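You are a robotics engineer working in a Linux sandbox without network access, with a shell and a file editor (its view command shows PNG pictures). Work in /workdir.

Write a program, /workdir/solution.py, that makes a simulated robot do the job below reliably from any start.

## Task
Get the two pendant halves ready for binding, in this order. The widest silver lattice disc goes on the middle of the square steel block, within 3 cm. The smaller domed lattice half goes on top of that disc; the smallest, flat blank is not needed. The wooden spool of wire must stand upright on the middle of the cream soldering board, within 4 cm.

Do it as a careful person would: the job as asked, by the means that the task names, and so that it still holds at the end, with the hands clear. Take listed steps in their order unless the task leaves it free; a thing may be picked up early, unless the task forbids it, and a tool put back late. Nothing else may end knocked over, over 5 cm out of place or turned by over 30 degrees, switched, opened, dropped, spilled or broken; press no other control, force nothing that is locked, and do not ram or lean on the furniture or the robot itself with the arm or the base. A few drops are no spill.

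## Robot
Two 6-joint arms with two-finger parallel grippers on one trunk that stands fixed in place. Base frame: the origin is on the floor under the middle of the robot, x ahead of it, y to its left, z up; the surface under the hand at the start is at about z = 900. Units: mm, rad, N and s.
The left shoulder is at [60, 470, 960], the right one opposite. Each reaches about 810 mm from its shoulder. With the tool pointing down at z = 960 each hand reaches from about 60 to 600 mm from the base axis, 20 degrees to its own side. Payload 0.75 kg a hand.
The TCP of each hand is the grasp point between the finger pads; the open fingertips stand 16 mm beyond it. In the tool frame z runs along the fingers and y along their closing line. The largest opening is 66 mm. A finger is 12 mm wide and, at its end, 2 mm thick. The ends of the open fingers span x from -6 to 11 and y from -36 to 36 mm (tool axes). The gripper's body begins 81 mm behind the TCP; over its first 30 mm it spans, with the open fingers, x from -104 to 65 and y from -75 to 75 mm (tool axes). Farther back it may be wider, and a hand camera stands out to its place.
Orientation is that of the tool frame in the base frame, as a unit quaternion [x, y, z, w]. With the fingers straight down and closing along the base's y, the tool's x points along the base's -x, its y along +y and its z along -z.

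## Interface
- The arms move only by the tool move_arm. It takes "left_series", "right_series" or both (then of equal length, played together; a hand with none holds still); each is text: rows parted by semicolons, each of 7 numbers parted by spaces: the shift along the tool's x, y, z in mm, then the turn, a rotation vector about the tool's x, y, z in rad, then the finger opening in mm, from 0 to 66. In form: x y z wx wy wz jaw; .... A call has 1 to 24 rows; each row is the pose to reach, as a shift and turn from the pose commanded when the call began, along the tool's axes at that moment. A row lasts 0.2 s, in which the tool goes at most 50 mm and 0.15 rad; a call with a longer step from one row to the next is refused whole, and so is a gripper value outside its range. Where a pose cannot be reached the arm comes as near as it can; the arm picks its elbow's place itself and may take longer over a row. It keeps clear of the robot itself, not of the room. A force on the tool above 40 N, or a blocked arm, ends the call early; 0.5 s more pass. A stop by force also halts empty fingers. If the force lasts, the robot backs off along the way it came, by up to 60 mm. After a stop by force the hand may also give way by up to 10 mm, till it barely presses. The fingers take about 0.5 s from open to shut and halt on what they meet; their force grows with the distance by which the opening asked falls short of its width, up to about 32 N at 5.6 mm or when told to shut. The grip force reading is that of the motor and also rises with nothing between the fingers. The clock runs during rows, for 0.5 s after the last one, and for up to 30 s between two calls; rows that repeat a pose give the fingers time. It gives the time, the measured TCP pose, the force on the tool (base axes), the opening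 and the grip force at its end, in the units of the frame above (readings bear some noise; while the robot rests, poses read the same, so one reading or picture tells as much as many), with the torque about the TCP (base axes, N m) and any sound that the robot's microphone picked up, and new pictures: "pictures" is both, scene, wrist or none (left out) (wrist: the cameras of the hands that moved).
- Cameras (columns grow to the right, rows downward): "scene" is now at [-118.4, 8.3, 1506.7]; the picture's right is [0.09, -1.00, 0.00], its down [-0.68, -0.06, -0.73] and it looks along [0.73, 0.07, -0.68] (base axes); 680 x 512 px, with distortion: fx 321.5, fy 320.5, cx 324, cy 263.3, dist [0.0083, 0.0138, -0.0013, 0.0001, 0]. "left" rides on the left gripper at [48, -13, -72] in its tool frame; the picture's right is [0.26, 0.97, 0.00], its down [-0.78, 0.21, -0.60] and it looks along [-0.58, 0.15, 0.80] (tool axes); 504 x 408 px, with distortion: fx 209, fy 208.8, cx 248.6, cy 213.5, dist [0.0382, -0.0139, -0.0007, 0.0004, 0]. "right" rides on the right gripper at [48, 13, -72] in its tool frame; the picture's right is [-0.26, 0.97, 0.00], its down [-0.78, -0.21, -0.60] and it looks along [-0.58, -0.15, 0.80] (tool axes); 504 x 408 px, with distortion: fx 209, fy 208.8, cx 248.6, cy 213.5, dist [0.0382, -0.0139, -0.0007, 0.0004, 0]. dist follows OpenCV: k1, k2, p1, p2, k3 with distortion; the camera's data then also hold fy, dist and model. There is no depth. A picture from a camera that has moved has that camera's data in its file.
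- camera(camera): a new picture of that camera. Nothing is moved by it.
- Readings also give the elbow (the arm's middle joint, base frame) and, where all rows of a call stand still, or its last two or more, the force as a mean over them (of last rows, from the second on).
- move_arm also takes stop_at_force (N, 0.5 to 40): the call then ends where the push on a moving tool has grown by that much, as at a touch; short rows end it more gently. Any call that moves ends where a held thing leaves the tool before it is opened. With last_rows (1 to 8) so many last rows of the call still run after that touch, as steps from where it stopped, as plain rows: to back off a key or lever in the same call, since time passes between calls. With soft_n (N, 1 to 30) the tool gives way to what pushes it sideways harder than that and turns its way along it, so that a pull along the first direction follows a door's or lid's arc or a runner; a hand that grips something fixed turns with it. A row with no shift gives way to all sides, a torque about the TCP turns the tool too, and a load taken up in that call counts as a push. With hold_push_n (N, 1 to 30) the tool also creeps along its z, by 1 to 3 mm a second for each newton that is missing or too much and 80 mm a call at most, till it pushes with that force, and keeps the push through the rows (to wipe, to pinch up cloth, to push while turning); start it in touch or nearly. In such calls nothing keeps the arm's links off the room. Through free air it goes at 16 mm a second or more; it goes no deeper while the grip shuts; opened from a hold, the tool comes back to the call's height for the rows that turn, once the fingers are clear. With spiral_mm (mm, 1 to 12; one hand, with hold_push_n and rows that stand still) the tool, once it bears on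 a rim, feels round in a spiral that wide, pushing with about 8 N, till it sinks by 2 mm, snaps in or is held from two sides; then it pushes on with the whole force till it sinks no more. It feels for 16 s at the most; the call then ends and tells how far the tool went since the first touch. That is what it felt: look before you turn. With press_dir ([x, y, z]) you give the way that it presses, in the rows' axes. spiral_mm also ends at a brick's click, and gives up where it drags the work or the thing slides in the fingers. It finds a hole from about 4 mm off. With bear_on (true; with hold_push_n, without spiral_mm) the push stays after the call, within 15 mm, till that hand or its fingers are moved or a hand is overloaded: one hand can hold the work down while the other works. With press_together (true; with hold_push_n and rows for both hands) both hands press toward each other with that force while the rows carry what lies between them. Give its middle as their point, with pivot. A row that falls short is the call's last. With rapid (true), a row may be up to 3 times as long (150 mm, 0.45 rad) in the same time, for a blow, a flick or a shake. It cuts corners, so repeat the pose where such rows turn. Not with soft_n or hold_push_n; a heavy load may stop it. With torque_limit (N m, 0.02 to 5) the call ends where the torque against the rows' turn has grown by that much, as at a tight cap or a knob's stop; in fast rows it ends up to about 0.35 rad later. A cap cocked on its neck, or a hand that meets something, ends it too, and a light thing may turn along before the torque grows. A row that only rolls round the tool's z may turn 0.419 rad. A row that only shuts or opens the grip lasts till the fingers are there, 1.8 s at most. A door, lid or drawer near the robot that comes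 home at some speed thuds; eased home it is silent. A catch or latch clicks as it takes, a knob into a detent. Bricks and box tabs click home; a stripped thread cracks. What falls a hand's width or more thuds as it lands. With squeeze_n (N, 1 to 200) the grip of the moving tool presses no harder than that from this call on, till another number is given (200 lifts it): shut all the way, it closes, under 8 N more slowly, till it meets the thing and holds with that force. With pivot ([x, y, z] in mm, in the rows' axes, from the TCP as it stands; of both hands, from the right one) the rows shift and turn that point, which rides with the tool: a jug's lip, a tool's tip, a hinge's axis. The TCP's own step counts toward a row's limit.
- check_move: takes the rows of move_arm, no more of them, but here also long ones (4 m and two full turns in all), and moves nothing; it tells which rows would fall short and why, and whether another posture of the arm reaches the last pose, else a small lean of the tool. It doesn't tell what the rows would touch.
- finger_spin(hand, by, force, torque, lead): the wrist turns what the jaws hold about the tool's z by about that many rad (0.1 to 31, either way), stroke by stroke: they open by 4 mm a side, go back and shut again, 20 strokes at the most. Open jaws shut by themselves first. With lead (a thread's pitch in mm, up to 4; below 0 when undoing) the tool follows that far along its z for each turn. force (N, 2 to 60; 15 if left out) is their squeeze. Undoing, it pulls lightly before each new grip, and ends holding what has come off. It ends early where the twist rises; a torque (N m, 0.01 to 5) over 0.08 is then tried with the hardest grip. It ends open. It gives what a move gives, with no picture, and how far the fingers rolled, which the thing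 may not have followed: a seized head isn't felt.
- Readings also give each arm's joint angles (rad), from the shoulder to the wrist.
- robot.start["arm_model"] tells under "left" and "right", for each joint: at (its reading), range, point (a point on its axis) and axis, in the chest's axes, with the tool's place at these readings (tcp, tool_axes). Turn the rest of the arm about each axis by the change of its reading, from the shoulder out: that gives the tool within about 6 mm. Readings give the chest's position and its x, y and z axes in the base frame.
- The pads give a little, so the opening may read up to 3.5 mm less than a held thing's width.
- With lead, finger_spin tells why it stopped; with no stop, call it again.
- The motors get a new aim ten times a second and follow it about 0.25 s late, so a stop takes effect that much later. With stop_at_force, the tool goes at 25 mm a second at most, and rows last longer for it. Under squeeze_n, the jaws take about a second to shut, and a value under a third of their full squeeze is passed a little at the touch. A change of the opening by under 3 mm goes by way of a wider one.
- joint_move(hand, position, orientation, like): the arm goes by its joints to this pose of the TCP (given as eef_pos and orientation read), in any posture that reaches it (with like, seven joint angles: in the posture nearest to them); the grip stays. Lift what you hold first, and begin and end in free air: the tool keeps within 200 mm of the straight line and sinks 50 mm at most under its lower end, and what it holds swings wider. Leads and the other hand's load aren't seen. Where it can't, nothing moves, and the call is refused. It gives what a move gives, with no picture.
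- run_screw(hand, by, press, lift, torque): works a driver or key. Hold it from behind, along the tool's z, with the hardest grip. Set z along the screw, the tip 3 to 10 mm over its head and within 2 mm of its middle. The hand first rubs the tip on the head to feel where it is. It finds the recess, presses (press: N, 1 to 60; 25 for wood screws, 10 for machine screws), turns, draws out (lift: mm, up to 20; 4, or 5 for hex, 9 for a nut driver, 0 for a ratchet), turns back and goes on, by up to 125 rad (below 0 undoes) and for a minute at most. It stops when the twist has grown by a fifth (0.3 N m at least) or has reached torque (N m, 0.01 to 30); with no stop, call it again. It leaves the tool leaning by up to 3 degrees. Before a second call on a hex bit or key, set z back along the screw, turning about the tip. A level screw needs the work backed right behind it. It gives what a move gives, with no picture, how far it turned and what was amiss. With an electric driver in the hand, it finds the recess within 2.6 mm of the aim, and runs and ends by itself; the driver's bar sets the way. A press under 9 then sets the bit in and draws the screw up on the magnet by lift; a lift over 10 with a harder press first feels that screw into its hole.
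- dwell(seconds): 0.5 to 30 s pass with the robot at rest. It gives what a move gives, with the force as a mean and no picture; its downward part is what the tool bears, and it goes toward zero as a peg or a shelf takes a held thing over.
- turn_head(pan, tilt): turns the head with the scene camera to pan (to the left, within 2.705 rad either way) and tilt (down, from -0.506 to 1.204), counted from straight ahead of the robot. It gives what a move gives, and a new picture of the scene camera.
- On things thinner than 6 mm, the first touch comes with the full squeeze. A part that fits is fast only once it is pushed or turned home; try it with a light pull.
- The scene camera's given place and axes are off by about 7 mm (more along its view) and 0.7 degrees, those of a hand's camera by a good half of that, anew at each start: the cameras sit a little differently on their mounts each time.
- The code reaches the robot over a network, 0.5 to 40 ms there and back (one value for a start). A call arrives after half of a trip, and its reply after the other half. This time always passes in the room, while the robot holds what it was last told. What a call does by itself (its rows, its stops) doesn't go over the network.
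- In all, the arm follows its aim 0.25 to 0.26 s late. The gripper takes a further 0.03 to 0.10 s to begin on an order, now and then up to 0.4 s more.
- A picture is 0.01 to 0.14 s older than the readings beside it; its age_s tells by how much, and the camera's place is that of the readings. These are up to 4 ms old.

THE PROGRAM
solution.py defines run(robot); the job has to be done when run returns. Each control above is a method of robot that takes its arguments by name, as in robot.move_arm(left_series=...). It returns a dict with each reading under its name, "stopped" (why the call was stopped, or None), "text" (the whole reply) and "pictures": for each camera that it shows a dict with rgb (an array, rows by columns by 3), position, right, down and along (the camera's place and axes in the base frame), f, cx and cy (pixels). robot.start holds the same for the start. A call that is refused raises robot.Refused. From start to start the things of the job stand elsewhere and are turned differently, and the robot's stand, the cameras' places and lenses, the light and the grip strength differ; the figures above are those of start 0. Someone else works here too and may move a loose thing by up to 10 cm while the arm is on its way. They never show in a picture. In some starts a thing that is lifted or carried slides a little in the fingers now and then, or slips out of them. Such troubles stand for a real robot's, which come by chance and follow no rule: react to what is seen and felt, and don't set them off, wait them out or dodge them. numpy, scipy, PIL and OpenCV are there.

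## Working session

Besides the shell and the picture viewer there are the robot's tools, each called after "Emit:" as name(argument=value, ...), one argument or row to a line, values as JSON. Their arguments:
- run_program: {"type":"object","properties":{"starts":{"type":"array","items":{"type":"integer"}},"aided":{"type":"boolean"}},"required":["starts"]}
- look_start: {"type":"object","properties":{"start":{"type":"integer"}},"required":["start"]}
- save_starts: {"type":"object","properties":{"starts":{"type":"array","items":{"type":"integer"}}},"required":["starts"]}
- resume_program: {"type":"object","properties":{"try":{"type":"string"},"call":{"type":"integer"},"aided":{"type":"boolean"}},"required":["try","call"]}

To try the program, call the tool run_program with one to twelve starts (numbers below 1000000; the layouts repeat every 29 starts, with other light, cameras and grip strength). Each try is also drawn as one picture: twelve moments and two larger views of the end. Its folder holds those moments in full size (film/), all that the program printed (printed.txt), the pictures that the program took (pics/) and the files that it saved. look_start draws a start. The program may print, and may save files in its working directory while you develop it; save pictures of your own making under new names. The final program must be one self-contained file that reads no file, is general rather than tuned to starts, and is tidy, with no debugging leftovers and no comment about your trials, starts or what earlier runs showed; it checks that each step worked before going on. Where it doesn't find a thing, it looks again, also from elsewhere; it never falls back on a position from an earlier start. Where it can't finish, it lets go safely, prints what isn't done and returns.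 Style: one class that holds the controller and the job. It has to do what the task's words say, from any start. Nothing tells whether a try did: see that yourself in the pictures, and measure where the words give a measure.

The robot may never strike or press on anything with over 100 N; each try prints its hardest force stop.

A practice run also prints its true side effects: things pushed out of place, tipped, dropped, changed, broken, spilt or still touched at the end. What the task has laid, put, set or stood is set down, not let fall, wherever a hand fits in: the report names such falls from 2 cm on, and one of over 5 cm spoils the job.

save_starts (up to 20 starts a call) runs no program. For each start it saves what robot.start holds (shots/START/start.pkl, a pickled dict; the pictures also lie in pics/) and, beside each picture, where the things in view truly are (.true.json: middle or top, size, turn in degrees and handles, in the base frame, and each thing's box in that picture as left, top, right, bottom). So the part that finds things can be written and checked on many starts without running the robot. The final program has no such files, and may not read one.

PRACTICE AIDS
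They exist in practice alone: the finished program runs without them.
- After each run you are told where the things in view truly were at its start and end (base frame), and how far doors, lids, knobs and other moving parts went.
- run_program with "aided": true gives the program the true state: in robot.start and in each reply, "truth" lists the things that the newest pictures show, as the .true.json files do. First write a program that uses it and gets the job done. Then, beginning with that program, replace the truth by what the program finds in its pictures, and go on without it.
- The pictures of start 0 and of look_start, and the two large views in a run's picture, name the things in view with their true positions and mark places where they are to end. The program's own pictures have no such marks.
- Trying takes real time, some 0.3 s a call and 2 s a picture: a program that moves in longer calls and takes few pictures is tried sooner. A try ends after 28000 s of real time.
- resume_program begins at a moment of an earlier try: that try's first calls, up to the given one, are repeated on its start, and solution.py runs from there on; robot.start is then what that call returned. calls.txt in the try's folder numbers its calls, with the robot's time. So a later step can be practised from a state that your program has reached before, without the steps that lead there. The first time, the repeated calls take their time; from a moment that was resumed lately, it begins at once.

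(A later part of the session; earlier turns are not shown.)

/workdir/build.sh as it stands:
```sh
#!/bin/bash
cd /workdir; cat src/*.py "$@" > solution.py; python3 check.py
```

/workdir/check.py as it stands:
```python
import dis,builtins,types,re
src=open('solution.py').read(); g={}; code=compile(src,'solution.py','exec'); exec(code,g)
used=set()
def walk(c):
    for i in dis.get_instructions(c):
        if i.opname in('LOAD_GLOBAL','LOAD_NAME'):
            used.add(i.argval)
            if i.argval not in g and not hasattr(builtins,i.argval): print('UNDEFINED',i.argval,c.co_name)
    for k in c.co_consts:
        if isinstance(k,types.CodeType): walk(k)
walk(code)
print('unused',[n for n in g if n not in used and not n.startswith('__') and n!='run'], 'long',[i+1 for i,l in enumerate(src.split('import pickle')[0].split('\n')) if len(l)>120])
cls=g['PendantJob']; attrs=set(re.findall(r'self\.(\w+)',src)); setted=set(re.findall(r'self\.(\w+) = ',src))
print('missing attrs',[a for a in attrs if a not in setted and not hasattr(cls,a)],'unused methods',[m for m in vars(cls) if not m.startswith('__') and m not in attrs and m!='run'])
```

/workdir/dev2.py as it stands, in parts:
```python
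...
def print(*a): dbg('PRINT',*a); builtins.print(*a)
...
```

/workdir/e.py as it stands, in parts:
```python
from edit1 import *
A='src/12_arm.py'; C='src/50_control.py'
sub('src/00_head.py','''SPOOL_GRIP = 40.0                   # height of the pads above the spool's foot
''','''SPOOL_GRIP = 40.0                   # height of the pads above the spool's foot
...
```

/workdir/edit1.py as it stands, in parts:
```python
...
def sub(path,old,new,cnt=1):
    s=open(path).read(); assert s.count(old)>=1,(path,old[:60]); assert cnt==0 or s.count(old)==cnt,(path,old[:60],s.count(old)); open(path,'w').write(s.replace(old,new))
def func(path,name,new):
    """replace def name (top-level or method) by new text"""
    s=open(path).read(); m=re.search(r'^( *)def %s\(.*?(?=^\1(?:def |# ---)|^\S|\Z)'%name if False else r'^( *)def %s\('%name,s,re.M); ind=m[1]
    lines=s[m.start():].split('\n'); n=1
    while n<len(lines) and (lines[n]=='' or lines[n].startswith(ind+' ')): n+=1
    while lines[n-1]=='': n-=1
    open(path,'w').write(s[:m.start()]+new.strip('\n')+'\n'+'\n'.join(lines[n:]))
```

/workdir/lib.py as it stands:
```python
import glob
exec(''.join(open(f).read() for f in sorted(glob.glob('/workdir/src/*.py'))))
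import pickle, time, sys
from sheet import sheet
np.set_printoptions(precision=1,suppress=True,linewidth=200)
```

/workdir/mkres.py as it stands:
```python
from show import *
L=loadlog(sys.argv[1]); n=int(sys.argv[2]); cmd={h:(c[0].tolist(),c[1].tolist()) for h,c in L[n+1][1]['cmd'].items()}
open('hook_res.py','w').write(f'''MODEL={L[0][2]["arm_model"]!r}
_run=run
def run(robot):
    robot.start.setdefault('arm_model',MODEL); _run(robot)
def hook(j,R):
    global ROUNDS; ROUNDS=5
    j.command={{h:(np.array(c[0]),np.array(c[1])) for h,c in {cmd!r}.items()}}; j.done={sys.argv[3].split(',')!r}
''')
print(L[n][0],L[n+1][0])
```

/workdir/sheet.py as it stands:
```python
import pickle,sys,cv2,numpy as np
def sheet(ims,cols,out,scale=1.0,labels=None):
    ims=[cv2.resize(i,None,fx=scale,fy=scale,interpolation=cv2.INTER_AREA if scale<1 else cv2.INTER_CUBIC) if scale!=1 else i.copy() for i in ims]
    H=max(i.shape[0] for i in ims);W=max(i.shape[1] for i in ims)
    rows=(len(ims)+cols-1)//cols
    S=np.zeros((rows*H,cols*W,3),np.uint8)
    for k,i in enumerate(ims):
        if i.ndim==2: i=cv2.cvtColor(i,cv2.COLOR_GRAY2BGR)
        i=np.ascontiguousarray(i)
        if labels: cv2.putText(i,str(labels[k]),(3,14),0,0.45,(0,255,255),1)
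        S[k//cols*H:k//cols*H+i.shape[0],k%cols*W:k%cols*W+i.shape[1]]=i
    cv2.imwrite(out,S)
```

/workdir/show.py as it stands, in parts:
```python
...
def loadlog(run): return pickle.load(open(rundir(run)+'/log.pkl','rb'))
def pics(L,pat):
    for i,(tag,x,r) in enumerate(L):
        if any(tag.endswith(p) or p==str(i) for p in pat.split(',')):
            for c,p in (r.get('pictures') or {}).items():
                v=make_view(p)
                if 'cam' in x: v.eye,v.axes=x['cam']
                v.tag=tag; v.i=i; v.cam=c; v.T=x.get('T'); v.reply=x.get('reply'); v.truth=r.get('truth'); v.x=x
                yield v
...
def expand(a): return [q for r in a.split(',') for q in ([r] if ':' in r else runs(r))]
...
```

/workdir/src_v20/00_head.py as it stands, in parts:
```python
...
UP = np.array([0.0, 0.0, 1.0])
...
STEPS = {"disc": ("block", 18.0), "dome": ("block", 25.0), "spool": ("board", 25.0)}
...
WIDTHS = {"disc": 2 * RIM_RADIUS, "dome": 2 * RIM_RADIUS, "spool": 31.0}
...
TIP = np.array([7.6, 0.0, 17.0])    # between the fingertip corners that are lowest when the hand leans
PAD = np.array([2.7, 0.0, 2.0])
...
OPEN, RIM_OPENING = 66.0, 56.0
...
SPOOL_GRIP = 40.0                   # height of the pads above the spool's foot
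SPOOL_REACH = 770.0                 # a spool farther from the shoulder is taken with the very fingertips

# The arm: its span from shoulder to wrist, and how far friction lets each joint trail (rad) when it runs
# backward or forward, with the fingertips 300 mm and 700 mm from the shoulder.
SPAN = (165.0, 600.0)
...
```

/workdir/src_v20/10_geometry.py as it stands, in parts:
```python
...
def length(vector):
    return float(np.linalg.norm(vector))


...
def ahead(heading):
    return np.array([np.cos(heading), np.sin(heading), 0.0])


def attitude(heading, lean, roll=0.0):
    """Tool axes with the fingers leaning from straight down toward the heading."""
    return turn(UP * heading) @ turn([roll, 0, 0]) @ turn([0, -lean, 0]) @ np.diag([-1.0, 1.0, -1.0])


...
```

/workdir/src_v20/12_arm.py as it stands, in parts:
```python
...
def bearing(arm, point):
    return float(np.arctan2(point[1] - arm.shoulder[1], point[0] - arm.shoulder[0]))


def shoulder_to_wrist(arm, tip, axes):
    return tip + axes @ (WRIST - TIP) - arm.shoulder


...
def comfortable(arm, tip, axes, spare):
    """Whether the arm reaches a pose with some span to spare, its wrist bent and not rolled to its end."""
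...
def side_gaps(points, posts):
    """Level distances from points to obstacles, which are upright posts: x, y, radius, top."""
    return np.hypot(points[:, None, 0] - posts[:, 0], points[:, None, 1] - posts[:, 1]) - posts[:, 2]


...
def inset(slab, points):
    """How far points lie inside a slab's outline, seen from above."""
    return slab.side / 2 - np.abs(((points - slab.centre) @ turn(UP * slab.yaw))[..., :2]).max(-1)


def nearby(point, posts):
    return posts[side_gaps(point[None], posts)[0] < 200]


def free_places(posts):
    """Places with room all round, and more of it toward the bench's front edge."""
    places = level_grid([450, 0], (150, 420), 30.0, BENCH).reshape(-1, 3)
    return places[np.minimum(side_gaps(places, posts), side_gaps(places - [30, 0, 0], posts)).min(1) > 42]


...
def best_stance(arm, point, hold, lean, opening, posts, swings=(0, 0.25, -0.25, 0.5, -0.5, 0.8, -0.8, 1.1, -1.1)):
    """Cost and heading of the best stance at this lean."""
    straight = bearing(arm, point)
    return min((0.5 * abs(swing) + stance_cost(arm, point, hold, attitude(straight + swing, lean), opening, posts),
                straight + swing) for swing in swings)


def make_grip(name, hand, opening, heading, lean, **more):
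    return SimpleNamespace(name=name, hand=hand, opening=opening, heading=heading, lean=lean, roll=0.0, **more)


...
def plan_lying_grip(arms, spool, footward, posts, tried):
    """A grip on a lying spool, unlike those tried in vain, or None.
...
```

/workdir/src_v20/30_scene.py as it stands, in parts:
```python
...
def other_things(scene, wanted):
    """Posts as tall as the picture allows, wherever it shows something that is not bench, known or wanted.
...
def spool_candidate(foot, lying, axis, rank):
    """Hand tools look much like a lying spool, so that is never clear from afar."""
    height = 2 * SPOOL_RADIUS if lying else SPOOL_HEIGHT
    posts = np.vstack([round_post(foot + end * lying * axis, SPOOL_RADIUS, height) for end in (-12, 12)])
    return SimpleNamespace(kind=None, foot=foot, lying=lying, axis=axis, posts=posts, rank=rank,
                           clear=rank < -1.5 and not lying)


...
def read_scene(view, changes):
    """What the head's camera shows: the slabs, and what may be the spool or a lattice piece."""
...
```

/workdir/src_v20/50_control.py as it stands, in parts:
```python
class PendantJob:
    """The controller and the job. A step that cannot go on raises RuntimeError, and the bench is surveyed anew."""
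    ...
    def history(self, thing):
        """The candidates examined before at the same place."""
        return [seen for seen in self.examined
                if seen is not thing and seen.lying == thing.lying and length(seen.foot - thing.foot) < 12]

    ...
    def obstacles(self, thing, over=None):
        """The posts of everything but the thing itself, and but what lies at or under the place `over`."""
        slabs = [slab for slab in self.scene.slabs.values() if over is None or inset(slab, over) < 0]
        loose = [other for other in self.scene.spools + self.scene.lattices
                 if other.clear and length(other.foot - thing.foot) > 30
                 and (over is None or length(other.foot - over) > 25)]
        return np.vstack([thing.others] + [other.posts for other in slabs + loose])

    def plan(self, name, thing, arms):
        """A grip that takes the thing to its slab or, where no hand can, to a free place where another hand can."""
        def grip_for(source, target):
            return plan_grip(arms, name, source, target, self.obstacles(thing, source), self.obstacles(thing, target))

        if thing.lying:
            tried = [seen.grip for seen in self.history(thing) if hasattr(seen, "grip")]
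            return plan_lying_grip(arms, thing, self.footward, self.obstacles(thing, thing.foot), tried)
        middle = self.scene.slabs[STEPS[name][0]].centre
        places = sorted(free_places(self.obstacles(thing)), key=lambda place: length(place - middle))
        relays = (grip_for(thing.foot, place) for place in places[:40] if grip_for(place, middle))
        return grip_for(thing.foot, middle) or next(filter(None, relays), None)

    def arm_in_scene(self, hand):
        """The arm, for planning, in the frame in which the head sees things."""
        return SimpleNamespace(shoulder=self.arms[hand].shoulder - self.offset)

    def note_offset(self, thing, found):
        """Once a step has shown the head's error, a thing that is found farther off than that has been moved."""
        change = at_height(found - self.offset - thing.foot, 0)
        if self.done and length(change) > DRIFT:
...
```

```bash
cd /workdir && cat show.py | head -40; grep "read_scene" runs/033_start174/debug.txt | sed -n 5,7p | cut -c1-260; cat > t53.py <<'EOF'
from show import *
import lib
L=loadlog('33:174'); V=list(pics(L,'survey'))
class R: start={k:v for k,v in L[0][2].items() if k!='pictures'}
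j=PendantJob(R)
for v in V[4:6]:
    j.scene=read_scene(v,[]); t=min(j.scene.spools,key=lambda t:t.rank); t.others=other_things(j.scene,t)
    b=j.scene.slabs['board'].centre; print(v.i,t.foot,b)
    for h,arm in j.arms.items():
        d=length((t.foot-arm.shoulder)[:2]); short=np.clip(d-770,0,55); s=t.foot-short*ahead(bearing(arm,t.foot))
        print(h,round(d),[(round(l,2),*np.round([best_stance(arm,p+40*UP,PAD,l,OPEN,nearby(q,j.obstacles(t,q)))[0] for p,q in((s,t.foot),(b,b))],1).tolist()) for l in np.arange(.95,1.16,.05)])
        ax=attitude(bearing(arm,s),1.15); tip=s+40*UP+ax@(TIP-PAD); print(' span',length(shoulder_to_wrist(arm,tip,ax)),length(shoulder_to_wrist(arm,tip+35*UP,ax)),comfortable(arm,tip,ax,8),comfortable(arm,tip+35*UP,ax,2))
EOF
python3 t53.py
```

```text
from lib import *
import functools
def rundir(run):
    run=str(run)
    if ':' in run:
        a,b=run.split(':'); return f'/workdir/runs/{int(a):03d}_start{b}'
    return sorted(glob.glob(f'/workdir/runs/{int(run):03d}_*'))[0]
def runs(n): return [f'{n}:{s}' for s in sorted(int(d.split('start')[-1]) for d in glob.glob(f'/workdir/runs/{int(n):03d}_*'))]
@functools.lru_cache(None)
def loadlog(run): return pickle.load(open(rundir(run)+'/log.pkl','rb'))
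def pics(L,pat):
    for i,(tag,x,r) in enumerate(L):
        if any(tag.endswith(p) or p==str(i) for p in pat.split(',')):
            for c,p in (r.get('pictures') or {}).items():
                v=make_view(p)
                if 'cam' in x: v.eye,v.axes=x['cam']
                v.tag=tag; v.i=i; v.cam=c; v.T=x.get('T'); v.reply=x.get('reply'); v.truth=r.get('truth'); v.x=x
                yield v
def bgr(v): return np.ascontiguousarray(v.rgb[...,::-1].astype(np.uint8))
def expand(a): return [q for r in a.split(',') for q in ([r] if ':' in r else runs(r))]
if __name__=='__main__':
    V=[(r,v) for r in expand(sys.argv[1]) for v in pics(loadlog(r),sys.argv[2])]
    sheet([bgr(v) if v.cam=='scene' else bgr(v)[:300] for r,v in V],int(sys.argv[3]),'v/a.png',float(sys.argv[4]),labels=[f'{r} {v.i} {v.tag.split(":")[-1]}' for r,v in V])
NAMES={'disc':'part-formed pendant half','dome':'finished pendant half','spool':'binding wire spool','die':'medium doming die','blank':'pendant blank','block':'steel bench block','board':'soldering board'}
def tpos(things,k):
    for t in things:
        if t['name']==NAMES[k] and 'centre' in t: return np.array(t['centre'])
    for t in things:
        if t['name']==NAMES[k] and 'top' in t: return np.array(t['top'])
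def surveys(rs=None):
    for r in rs or runs(5)+runs(6):
        v=next(pics(loadlog(r),'survey')); v.name=r; yield v
def starts(n=40):
    import json
    for s in range(n):
        v=make_view(pickle.load(open(f'shots/{s}/start.pkl','rb'))['pictures']['scene']); v.truth=json.load(open(f'shots/{s}/pics/000_scene.true.json'))['things']; v.name=f's{s}'; yield v
def dots(im,px,col=(0,255,0),k=1):
    for p in px: cv2.circle(im,(int(round(p[0]*k+(k-1)/2)),int(round(p[1]*k+(k-1)/2))),1,col,-1)
    return im
def allsurveys(rs=None):
   * read_scene S[684  44 900]+-2.2 S[ 740 -200  900]--1.3 S[ 588 -396  900]--1.2 Y[674  46 900]--1.5 Y[ 746 -284  900]--1.3 Y[ 742 -196  900]--1.3 L[ 624 -278  900]+5.3 L[616 209 920]+4.3 L[628 243 920]-3.7
   * read_scene S[692  36 900]+-2.0 S[ 742 -200  900]+-1.5 S[ 588 -396  900]--1.1 Y[676  36 900]--1.7 Y[ 744 -292  900]--1.4 Y[ 742 -194  900]--1.4 Y[678  36 900]--2.6 Y[676  36 900]--2.7 Y[212 556 900]--1.7 Y[172 188 900]--1.3 L[ 624 -278  900]+5.3 L[616 209 
   * read_scene S[692  36 900]+-2.0 S[ 740 -200  900]--1.3 S[ 598 -376  900]--1.1 Y[676  36 900]--1.6 Y[ 742 -282  900]--1.4 Y[ 740 -196  900]--1.3 Y[678  36 900]--2.6 Y[676  36 900]--2.6 Y[206 550 900]--1.7 Y[170 164 900]--1.4 L[ 624 -278  900]+5.3 L[616 209 
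122 [684.  44. 900.] [406.7  70.9 914. ]
left 756 [(np.float64(0.95), inf, 0.1), (np.float64(1.0), inf, 0.4), (np.float64(1.05), 0.5, 0.6), (np.float64(1.1), 0.3, 0.6), (np.float64(1.15), 0.5, inf)]
 span 576.1321484306208 581.1151153206171 False True
right 808 [(np.float64(0.95), inf, 0.1), (np.float64(1.0), inf, 0.1), (np.float64(1.05), inf, 0.1), (np.float64(1.1), inf, 0.2), (np.float64(1.15), 0.5, 0.4)]
 span 590.3007974159631 595.1651503815837 True True
140 [692.  36. 900.] [406.5  70.9 914. ]
left 767 [(np.float64(0.95), inf, 0.1), (np.float64(1.0), inf, 0.4), (np.float64(1.05), inf, 0.6), (np.float64(1.1), inf, 0.6), (np.float64(1.15), 0.5, inf)]
 span 587.1836740492698 592.0736372013286 True True
right 810 [(np.float64(0.95), inf, 0.1), (np.float64(1.0), inf, 0.1), (np.float64(1.05), inf, 0.1), (np.float64(1.1), inf, 0.2), (np.float64(1.15), 0.5, 0.4)]
 span 590.3007974159631 595.1651503815837 True True
```

```bash
cd /workdir && python3 - <<'EOF'
from edit1 import *
sub('src/00_head.py','''SPOOL_REACH = 770.0                 # a spool farther from the shoulder is taken with the very fingertips
''','''OVERREACH = 55.0                    # a spool that seems this far out of reach is tried with the very fingertips
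''')
func('src/12_arm.py','plan_grip','''
def plan_grip(arms, name, source, target, source_posts, target_posts, tried):
    """The hand, the lean and the headings with which a thing is best taken from source to target, or None."""
    if name == "spool":
        hold, height, opening, leans, overreach = PAD, SPOOL_GRIP, OPEN, np.arange(0.6, 1.16, 0.05), OVERREACH
    else:
        hold, height, opening, leans, overreach = TIP, 0.0, RIM_OPENING, np.arange(0.45, 0.96, 0.05), 0.0
    source_posts, target_posts = nearby(source, source_posts), nearby(target, target_posts)
    least, best = np.inf, None
    for (hand, arm), lean in product(arms.items(), leans):
        way = bearing(arm, source)
        axes = attitude(way, lean)
        span = length(shoulder_to_wrist(arm, source + height * UP + axes @ (TIP - hold), axes))
        short = np.clip(span + 12 - SPAN[1], 0, overreach)
        (first_cost, heading), (last_cost, last_heading) = (
            best_stance(arm, point + height * UP, hold, lean, opening, posts)
            for point, posts in ((source - short * ahead(way), source_posts), (target, target_posts)))
        cost = first_cost + last_cost + lean + length(source - arm.shoulder) / 2000 + short / 2
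        cost += sum(other.hand == hand for other in tried)
        if cost < least:
            least, best = cost, make_grip(name, hand, opening, heading, lean, width=WIDTHS[name], target=target,
                                          last_heading=last_heading, tumble=0.0)
    return best
''')
sub('src/50_control.py','''            return plan_grip(arms, name, source, target, self.obstacles(thing, source), self.obstacles(thing, target))

        if thing.lying:
            tried = [seen.grip for seen in self.history(thing) if hasattr(seen, "grip")]
''','''            return plan_grip(arms, name, source, target, self.obstacles(thing, source), self.obstacles(thing, target),
                             tried)

        tried = [seen.grip for seen in self.history(thing) if hasattr(seen, "grip")]
        if thing.lying:
''')
EOF
bash build.sh | tail -2
cat > t54.py <<'EOF'
from show import *
import lib, collections, copy
rng=np.random.default_rng(1); C=collections.Counter()
for r in expand(sys.argv[1]):
    L=loadlog.__wrapped__(r); v=next(pics(L,'survey'))
    class R: start={k:v for k,v in L[0][2].items() if k!='pictures'}
    j=PendantJob(R); S=j.scene=read_scene(v,[]); t0=min([t for t in S.spools if not t.lying],key=lambda t:t.rank); oth=other_things(S,t0); S.lattices=[]
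    for k in range(25):
        d=rng.uniform(40,100)*ahead(rng.uniform(0,6.28))*(k>0); p=t0.foot+d
        if max(inset(s,p) for s in S.slabs.values())>-20 or side_gaps(p[None],oth).min()<20: continue
        t=spool_candidate(p,False,UP,-2); t.others=oth; S.spools=[t]
        g=j.plan('spool',t,j.arms); D={h:round(length((p-a.shoulder)[:2])) for h,a in j.arms.items()}
        if g is None: kind='none'; sp=0
        else:
            ax=attitude(g.heading,g.lean); sp=length(shoulder_to_wrist(j.arms[g.hand],p+40*UP+ax@(TIP-PAD),ax))
            kind='relay' if g.target[2]==900 else 'ok' if sp<602 else 'tips' if sp<618 else 'short'
        C[kind]+=1
        if kind!='ok' and (min(D.values())<780 or kind!='tips' and min(D.values())<798): print(r,p,D,kind,g and (g.hand,round(g.lean,2),round(g.heading-bearing(j.arms[g.hand],p),2)),round(sp))
print(C)
EOF
timeout 560 python3 t54.py 25,29,33 | cut -c1-150 | tail -30
```

```text
unused [] long []
missing attrs [] unused methods []
25:149 [687.  -21.5 900. ] {'left': 797, 'right': 771} tips ('right', np.float64(0.95), 0.0) 616
25:159 [703.3  -4.  900. ] {'left': 799, 'right': 794} short ('left', np.float64(1.15), 0.0) 619
29:167 [685.8  14.7 900. ] {'left': 774, 'right': 791} short ('right', np.float64(0.95), 0.0) 637
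29:167 [670.7  16.9 900. ] {'left': 760, 'right': 781} short ('right', np.float64(0.95), 0.0) 626
29:167 [614.2  50.9 900. ] {'left': 695, 'right': 760} tips ('right', np.float64(0.95), 0.0) 606
29:167 [699.6   1.3 900. ] {'left': 793, 'right': 794} short ('right', np.float64(0.95), 0.0) 639
29:167 [693.3 -31.8 900. ] {'left': 808, 'right': 770} tips ('right', np.float64(0.95), 0.0) 615
29:168 [708.9 -61.4 900. ] {'left': 839, 'right': 767} tips ('right', np.float64(1.0), 0.0) 605
29:168 [687.4 -13.6 900. ] {'left': 792, 'right': 776} tips ('left', np.float64(1.15), 0.0) 612
29:168 [701.3 -47.4 900. ] {'left': 824, 'right': 768} tips ('right', np.float64(1.0), 0.0) 606
29:171 [692.5 -57.9 900. ] {'left': 824, 'right': 755} tips ('right', np.float64(0.9), 0.0) 608
29:171 [702.7 -56.2 900. ] {'left': 831, 'right': 764} tips ('right', np.float64(0.9), 0.0) 617
29:171 [692.7 -39.1 900. ] {'left': 812, 'right': 765} short ('right', np.float64(0.9), 0.0) 618
33:174 [721.   61.6 900. ] {'left': 777, 'right': 848} tips ('left', np.float64(1.1), 0.0) 603
33:178 [675.7 -28.3 900. ] {'left': 792, 'right': 758} tips ('right', np.float64(0.95), -0.0) 603
33:182 [707.9 -16.2 900. ] {'left': 810, 'right': 791} short ('right', np.float64(1.0), 0.0) 629
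Counter({'ok': 771, 'short': 29, 'tips': 24, 'none': 5})
```

```bash
cd /workdir && python3 - <<'EOF'
from edit1 import *
sub('src/12_arm.py','''last_heading=last_heading, tumble=0.0)''','''last_heading=last_heading, tumble=0.0, cost=cost)''')
sub('src/00_head.py','''
# The arm: its span''','''RELAY_COST = 8.0                    # what it weighs in a plan to set a thing down on its way and take it anew

# The arm: its span''')
func('src/50_control.py','plan','''
    def plan(self, name, thing, arms):
        """A grip that takes the thing to its slab or, where none does so well, to a free place on the way there."""
        def grip_for(source, target):
            posts = self.obstacles(thing, source), self.obstacles(thing, target)
            return plan_grip(arms, name, source, target, *posts, tried)

        tried = [seen.grip for seen in self.history(thing) if hasattr(seen, "grip")]
        if thing.lying:
            return plan_lying_grip(arms, thing, self.footward, self.obstacles(thing, thing.foot), tried)
        middle = self.scene.slabs[STEPS[name][0]].centre
        best = grip_for(thing.foot, middle)
        least = best.cost if best else np.inf
        places = sorted(free_places(self.obstacles(thing)), key=lambda place: length(2 * place - thing.foot - middle))
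        for place in places[:30] if least > RELAY_COST else []:
            legs = grip_for(thing.foot, place), grip_for(place, middle)
            if all(legs) and RELAY_COST + legs[0].cost + legs[1].cost < least:
                least, best = RELAY_COST + legs[0].cost + legs[1].cost, legs[0]
        return best
''')
EOF
bash build.sh | tail -2; sed -n 33,56p src/00_head.py; cat hook_rel.py; time timeout 570 python3 t54.py 25,29,33 | cut -c1-150 | tail -30
```

```text
unused [] long []
missing attrs [] unused methods []
# The hand, in its tool frame.
TIP = np.array([7.6, 0.0, 17.0])    # between the fingertip corners that are lowest when the hand leans
PAD = np.array([2.7, 0.0, 2.0])
FINGER_OUTLINE = TIP + np.array([[4.9, 7.7, -20.0], [0, 0.7, 0], [-9.8, 0.7, 0], [-15.5, 1.7, -20.0]])
EYE = np.array([48.0, 0.0, -72.0])
WRIST = np.array([0.0, 0.0, -200.0])
OPEN, RIM_OPENING = 66.0, 56.0
SQUEEZE, BEARING = 20.0, 14.0       # N: the grip, and an upward push that friction alone does not give
RAISING_LEAN = 0.95                 # a quarter turn back from it still keeps the hand off the bench
TUMBLES = {"spool": np.pi / 2, "disc": 1.67, "dome": 1.67}
SPOOL_GRIP = 40.0                   # height of the pads above the spool's foot
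OVERREACH = 55.0                    # a spool that seems this far out of reach is tried with the very fingertips
RELAY_COST = 8.0                    # what it weighs in a plan to set a thing down on its way and take it anew

# The arm: its span from shoulder to wrist, and how far friction lets each joint trail (rad) when it runs
# backward or forward, with the fingertips 300 mm and 700 mm from the shoulder.
SPAN = (165.0, 600.0)
TRAIL_NEAR = np.array([[-3, -11, -11, -3, -5, -3], [3, 14, 4, 3, 7, 3]]) / 1000
TRAIL_FAR = np.array([[-3, -43, -2, -3, -15, -3], [3, 7, 14, 3, -2, 3]]) / 1000
ELBOW, BENT = 2, 0.35               # the elbow among the moving joints, and a reading safely past straight
TRAVEL_HEIGHT = BENCH + 120
LOW, BERTH = 60.0, 50.0             # how high most things on the bench are at most, and the berth for tall ones
MARGIN = 22.0                       # under a carried thing, for the arm's sag
SLIDES = {"disc": 0.0, "dome": 0.0, "spool": 10.0}          # more of it for what may slide down in the fingers
def hook(j,R):
    rel=j.release
    def release():
        g=j.held; R.camera(camera=g.hand); t=R.T[NAMES[g.name]]
        h={'spool':25,'disc':2,'dome':4}[g.name]
        print('REL',g.name,np.round(t['centre'],1),'foot',round(t['centre'][2]-h,1),'tilt',t.get('tilt'),'tip',j.tip(g.hand).round())
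        rel()
    j.release=release
25:149 [687.  -21.5 900. ] {'left': 797, 'right': 771} relay ('right', np.float64(1.15), 0.0) 591
25:159 [703.3  -4.  900. ] {'left': 799, 'right': 794} short ('left', np.float64(1.15), 0.0) 619
29:167 [685.8  14.7 900. ] {'left': 774, 'right': 791} relay ('left', np.float64(1.15), 0.0) 594
29:167 [670.7  16.9 900. ] {'left': 760, 'right': 781} relay ('left', np.float64(1.15), 0.25) 588
29:167 [614.2  50.9 900. ] {'left': 695, 'right': 760} relay ('left', np.float64(0.9), -0.5) 573
29:167 [699.6   1.3 900. ] {'left': 793, 'right': 794} relay ('right', np.float64(1.15), 0.0) 615
29:167 [693.3 -31.8 900. ] {'left': 808, 'right': 770} relay ('right', np.float64(1.15), 0.0) 590
29:168 [708.9 -61.4 900. ] {'left': 839, 'right': 767} tips ('right', np.float64(1.0), 0.0) 605
29:168 [687.4 -13.6 900. ] {'left': 792, 'right': 776} tips ('left', np.float64(1.15), 0.0) 612
29:168 [701.3 -47.4 900. ] {'left': 824, 'right': 768} relay ('right', np.float64(1.15), 0.0) 588
29:171 [692.5 -57.9 900. ] {'left': 824, 'right': 755} relay ('right', np.float64(1.05), 0.0) 587
29:171 [702.7 -56.2 900. ] {'left': 831, 'right': 764} relay ('right', np.float64(1.15), 0.0) 585
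29:171 [692.7 -39.1 900. ] {'left': 812, 'right': 765} relay ('right', np.float64(1.15), 0.0) 586
33:174 [721.   61.6 900. ] {'left': 777, 'right': 848} tips ('left', np.float64(1.1), 0.0) 603
33:178 [675.7 -28.3 900. ] {'left': 792, 'right': 758} tips ('right', np.float64(0.95), -0.0) 603
33:182 [707.9 -16.2 900. ] {'left': 810, 'right': 791} relay ('right', np.float64(1.15), 0.0) 611
Counter({'ok': 771, 'short': 24, 'tips': 18, 'relay': 11, 'none': 5})
real	7m22.971s
user	7m10.534s
sys	0m13.649s
```

```bash
cd /workdir && cat > hook_x.py <<'EOF'
def hook(j,R):
    relayed=set(); pl=j.plan; rl=j.release
    def plan(name,thing,arms):
        global RELAY_COST
        RELAY_COST=8.0 if name in relayed or name=='dome' else -6.0
        return pl(name,thing,arms)
    def release():
        relayed.add(j.held.name); print('REL',j.held.name,j.held.hand,j.held.target.round()); rl()
    j.plan=plan; j.release=release
EOF
bash build.sh dev2.py hook_x.py | tail -2
```

```text
unused ['NAMES', 'hook'] long []
missing attrs [] unused methods []
```

Emit:
run_program(
  starts=[174,167,171],
  aided=true,
)

```text
start 174: the program ran to its end; ended at 281 s after 196 calls; force stops 0; side effects: none; picture: runs/034_start174/film.png
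truly, at the start (base frame, mm): part-formed pendant half middle [461.0, 305.0, 902.0], turned 46.0 degrees; steel bench block top [600.0, 221.0, 920.0], turned 63.0 degrees; finished pendant half middle [325.0, 286.0, 904.0], turned 131.0 degrees; binding wire spool middle [679.0, 56.0, 925.0], turned -179.0 degrees; soldering board top [400.0, 82.0, 914.0], turned -11.0 degrees; gas knob middle [610.0, -387.0, 1056.0], turned to 0.0 degrees (shut 0.0, open 90.0); soldering board middle [400.0, 82.0, 907.0], turned -9.0 degrees; spark button middle [601.0, -361.0, 1025.0], slid to -0.0 (shut 0.0, open 5.0); butane torch middle [616.0, -403.0, 972.0], turned -70.0 degrees; steel bench block middle [600.0, 221.0, 910.0], turned 69.0 degrees; medium doming die middle [610.0, 370.0, 926.0], turned -90.0 degrees; nail brush middle [562.0, -700.0, 917.0], turned -90.0 degrees
truly, at the end (base frame, mm): part-formed pendant half middle [602.0, 220.0, 922.0], turned 44.0 degrees; steel bench block top [600.0, 221.0, 920.0], turned 63.0 degrees; finished pendant half middle [603.0, 220.0, 926.0], turned 141.0 degrees; binding wire spool middle [400.0, 81.0, 939.0], turned 142.0 degrees; soldering board top [400.0, 82.0, 914.0], turned -11.0 degrees; nail brush middle [562.0, -700.0, 917.0], turned -90.0 degrees; slim ball punch middle [610.0, 722.0, 951.0], turned -90.0 degrees; smaller ball punch middle [610.0, 670.0, 952.0], turned -90.0 degrees; smallest ball punch middle [610.0, 774.0, 950.0], turned -90.0 degrees; small ball punch middle [610.0, 618.0, 953.0], turned -90.0 degrees; punch rack middle [610.0, 670.0, 920.0], turned -90.0 degrees
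truly, parts that move: gas knob turns from 0 (shut) to 90 (open) degrees: 0 at the start, 0 to 0 on the way, 0 at the end; spark button slides from 0 (shut) to 5 (open) mm: -0 at the start, -0 to -0 on the way, -0 at the end; chain-nose pliers handle turns from 0 (shut) to 28 (open) degrees: 0 at the start, 0 to 0 on the way, 0 at the end
REL disc left [420. 360. 900.]
REL disc left [599. 206. 920.]
The disc is 2 mm from the middle of the block.
REL dome left [599. 206. 920.]
The dome is 6 mm from the middle of the block.
REL spool left [390. -60. 900.]
REL spool right [403.  69. 914.]
The spool is 4 mm from the middle of the board.
The job is done.

start 167: the program ran to its end; ended at 268 s after 183 calls; force stops 0; side effects: none; picture: runs/034_start167/film.png
truly, at the start (base frame, mm): part-formed pendant half middle [451.0, 202.0, 902.0], turned 8.0 degrees; steel bench block top [606.0, 137.0, 920.0], turned -9.0 degrees; finished pendant half middle [310.0, 96.0, 904.0], turned 4.0 degrees; binding wire spool middle [594.0, -2.0, 925.0], turned 33.0 degrees; soldering board top [380.0, -243.0, 914.0], turned 47.0 degrees; soldering board middle [380.0, -243.0, 907.0], turned 49.0 degrees; steel bench block middle [606.0, 137.0, 910.0], turned -3.0 degrees; medium doming die middle [610.0, 320.0, 926.0], turned -90.0 degrees; silver ring middle [593.0, -299.0, 906.0], turned -90.0 degrees; silver ring middle [585.0, -323.0, 906.0], turned -90.0 degrees
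truly, at the end (base frame, mm): part-formed pendant half middle [607.0, 137.0, 922.0], turned 13.0 degrees; steel bench block top [606.0, 137.0, 920.0], turned -9.0 degrees; finished pendant half middle [606.0, 136.0, 926.0], turned 30.0 degrees; binding wire spool middle [386.0, -234.0, 939.0], turned 24.0 degrees; soldering board top [380.0, -243.0, 914.0], turned 46.0 degrees; nail brush middle [562.0, -750.0, 917.0], turned -90.0 degrees; smallest ball punch middle [610.0, 724.0, 950.0], turned -90.0 degrees; slim ball punch middle [610.0, 672.0, 951.0], turned -90.0 degrees; smaller ball punch middle [610.0, 620.0, 952.0], turned -90.0 degrees; gas knob middle [610.0, -546.0, 1056.0], turned to 0.0 degrees (shut 0.0, open 90.0); spark button middle [601.0, -520.0, 1025.0], slid to -0.0 (shut 0.0, open 5.0)
truly, parts that move: gas knob turns from 0 (shut) to 90 (open) degrees: 0 at the start, 0 to 0 on the way, 0 at the end; spark button slides from 0 (shut) to 5 (open) mm: -0 at the start, -0 to -0 on the way, -0 at the end; chain-nose pliers handle turns from 0 (shut) to 28 (open) degrees: 0 at the start, 0 to 0 on the way, 0 at the end
REL disc left [420. 210. 900.]
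REL disc left [614. 129. 920.]
The disc is 9 mm from the middle of the block.
REL dome left [614. 129. 920.]
The dome is 6 mm from the middle of the block.
REL spool right [ 600. -120.  900.]
REL spool right [ 387. -251.  914.]
The spool is 11 mm from the middle of the board.
The job is done.

start 171: the program ran to its end; ended at 282 s after 179 calls; force stops 0; side effects: none; picture: runs/034_start171/film.png
truly, at the start (base frame, mm): part-formed pendant half middle [385.0, 296.0, 902.0], turned 103.0 degrees; steel bench block top [536.0, 179.0, 920.0], turned -56.0 degrees; finished pendant half middle [332.0, 99.0, 904.0], turned 53.0 degrees; binding wire spool middle [605.0, -66.0, 925.0], turned -41.0 degrees; soldering board top [301.0, -183.0, 914.0], turned -82.0 degrees; soldering board middle [301.0, -183.0, 907.0], turned -80.0 degrees; steel bench block middle [536.0, 179.0, 910.0], turned -50.0 degrees; medium doming die middle [560.0, 320.0, 926.0], turned -90.0 degrees; silver ring middle [478.0, -263.0, 906.0], turned -90.0 degrees; silver ring middle [470.0, -287.0, 906.0], turned -90.0 degrees; silver ring middle [502.0, -263.0, 906.0], turned -90.0 degrees; parts dish middle [490.0, -280.0, 909.0], turned -90.0 degrees; hand file middle [565.0, -275.0, 911.0], turned -86.0 degrees; silver ring middle [490.0, -301.0, 906.0], turned -90.0 degrees; silver ring middle [510.0, -287.0, 906.0], turned -90.0 degrees
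truly, at the end (base frame, mm): part-formed pendant half middle [538.0, 176.0, 922.0], turned 89.0 degrees; steel bench block top [536.0, 179.0, 920.0], turned -56.0 degrees; finished pendant half middle [537.0, 175.0, 926.0], turned 73.0 degrees; binding wire spool middle [304.0, -179.0, 939.0], turned -24.0 degrees; soldering board top [301.0, -183.0, 914.0], turned -82.0 degrees; spark button middle [486.0, -484.0, 1025.0], slid to -0.0 (shut 0.0, open 5.0); smallest ball punch middle [560.0, 724.0, 950.0], turned -90.0 degrees; slim ball punch middle [560.0, 672.0, 951.0], turned -90.0 degrees; butane torch middle [501.0, -526.0, 972.0], turned -70.0 degrees; smaller ball punch middle [560.0, 620.0, 952.0], turned -90.0 degrees; small ball punch middle [560.0, 568.0, 953.0], turned -90.0 degrees; punch rack middle [560.0, 620.0, 920.0], turned -90.0 degrees; medium ball punch middle [560.0, 516.0, 955.0], turned -90.0 degrees
truly, parts that move: gas knob turns from 0 (shut) to 90 (open) degrees: 0 at the start, 0 to 0 on the way, 0 at the end; spark button slides from 0 (shut) to 5 (open) mm: -0 at the start, -0 to -0 on the way, -0 at the end; chain-nose pliers handle turns from 0 (shut) to 28 (open) degrees: 0 at the start, 0 to 0 on the way, 0 at the end
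Trouble: looking for the disc at [394. 296.] showed nothing.
REL disc left [360. 330. 900.]
REL disc left [543. 177. 920.]
The disc is 3 mm from the middle of the block.
REL dome left [543. 177. 920.]
The dome is 2 mm from the middle of the block.
REL spool right [ 450. -120.  900.]
REL spool right [ 310. -189.  914.]
The spool is 5 mm from the middle of the board.
The job is done.
```

```bash
cd /workdir && rm -rf src_v21; cp -r src src_v21; python3 mkres.py 33:174 136 disc,dome | tail -2; bash build.sh dev2.py hook_res.py | tail -1; sed -n 135,138p runs/033_start174/calls.txt | cut -c1-100
```

```text
move_arm:recover/set_jaw move_arm:survey/park/follow
missing attrs [] unused methods []
135 191.9 s move_arm
136 192.6 s move_arm
137 194.1 s move_arm
138 199.5 s move_arm
```

Emit:
resume_program(
  try="033_start174",
  call=136,
  aided=true,
)

```text
start 174: the program ran to its end; ended at 306 s after 67 calls; force stops 0; side effects: none; picture: runs/035_start174/film.png
truly, at the start (base frame, mm): part-formed pendant half middle [461.0, 305.0, 902.0], turned 46.0 degrees; steel bench block top [600.0, 221.0, 920.0], turned 63.0 degrees; finished pendant half middle [325.0, 286.0, 904.0], turned 131.0 degrees; binding wire spool middle [679.0, 56.0, 925.0], turned -179.0 degrees; soldering board top [400.0, 82.0, 914.0], turned -11.0 degrees; gas knob middle [610.0, -387.0, 1056.0], turned to 0.0 degrees (shut 0.0, open 90.0); soldering board middle [400.0, 82.0, 907.0], turned -9.0 degrees; spark button middle [601.0, -361.0, 1025.0], slid to -0.0 (shut 0.0, open 5.0); butane torch middle [616.0, -403.0, 972.0], turned -70.0 degrees; steel bench block middle [600.0, 221.0, 910.0], turned 69.0 degrees; medium doming die middle [610.0,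 370.0, 926.0], turned -90.0 degrees; nail brush middle [562.0, -700.0, 917.0], turned -90.0 degrees
truly, at the end (base frame, mm): part-formed pendant half middle [604.0, 218.0, 922.0], turned 33.0 degrees; steel bench block top [600.0, 221.0, 920.0], turned 63.0 degrees; finished pendant half middle [605.0, 218.0, 926.0], turned 143.0 degrees; binding wire spool middle [404.0, 73.0, 939.0], turned 155.0 degrees; soldering board top [400.0, 82.0, 914.0], turned -11.0 degrees; nail brush middle [562.0, -700.0, 917.0], turned -90.0 degrees; slim ball punch middle [610.0, 722.0, 951.0], turned -90.0 degrees; smaller ball punch middle [610.0, 670.0, 952.0], turned -90.0 degrees; smallest ball punch middle [610.0, 774.0, 950.0], turned -90.0 degrees; small ball punch middle [610.0, 618.0, 953.0], turned -90.0 degrees; punch rack middle [610.0, 670.0, 920.0], turned -90.0 degrees
truly, parts that move: gas knob turns from 0 (shut) to 90 (open) degrees: 0 at the start, 0 to 0 on the way, 0 at the end; spark button slides from 0 (shut) to 5 (open) mm: -0 at the start, -0 to -0 on the way, -0 at the end; chain-nose pliers handle turns from 0 (shut) to 28 (open) degrees: 0 at the start, 0 to 0 on the way, 0 at the end
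Trouble: stopped in row 11 (left hand): the held thing left the tool; the commanded pose is now the measured one.
The spool is 10 mm from the middle of the board.
The job is done.
```

```bash
cd /workdir; bash build.sh dev2.py | tail -1
```

```text
missing attrs [] unused methods []
```

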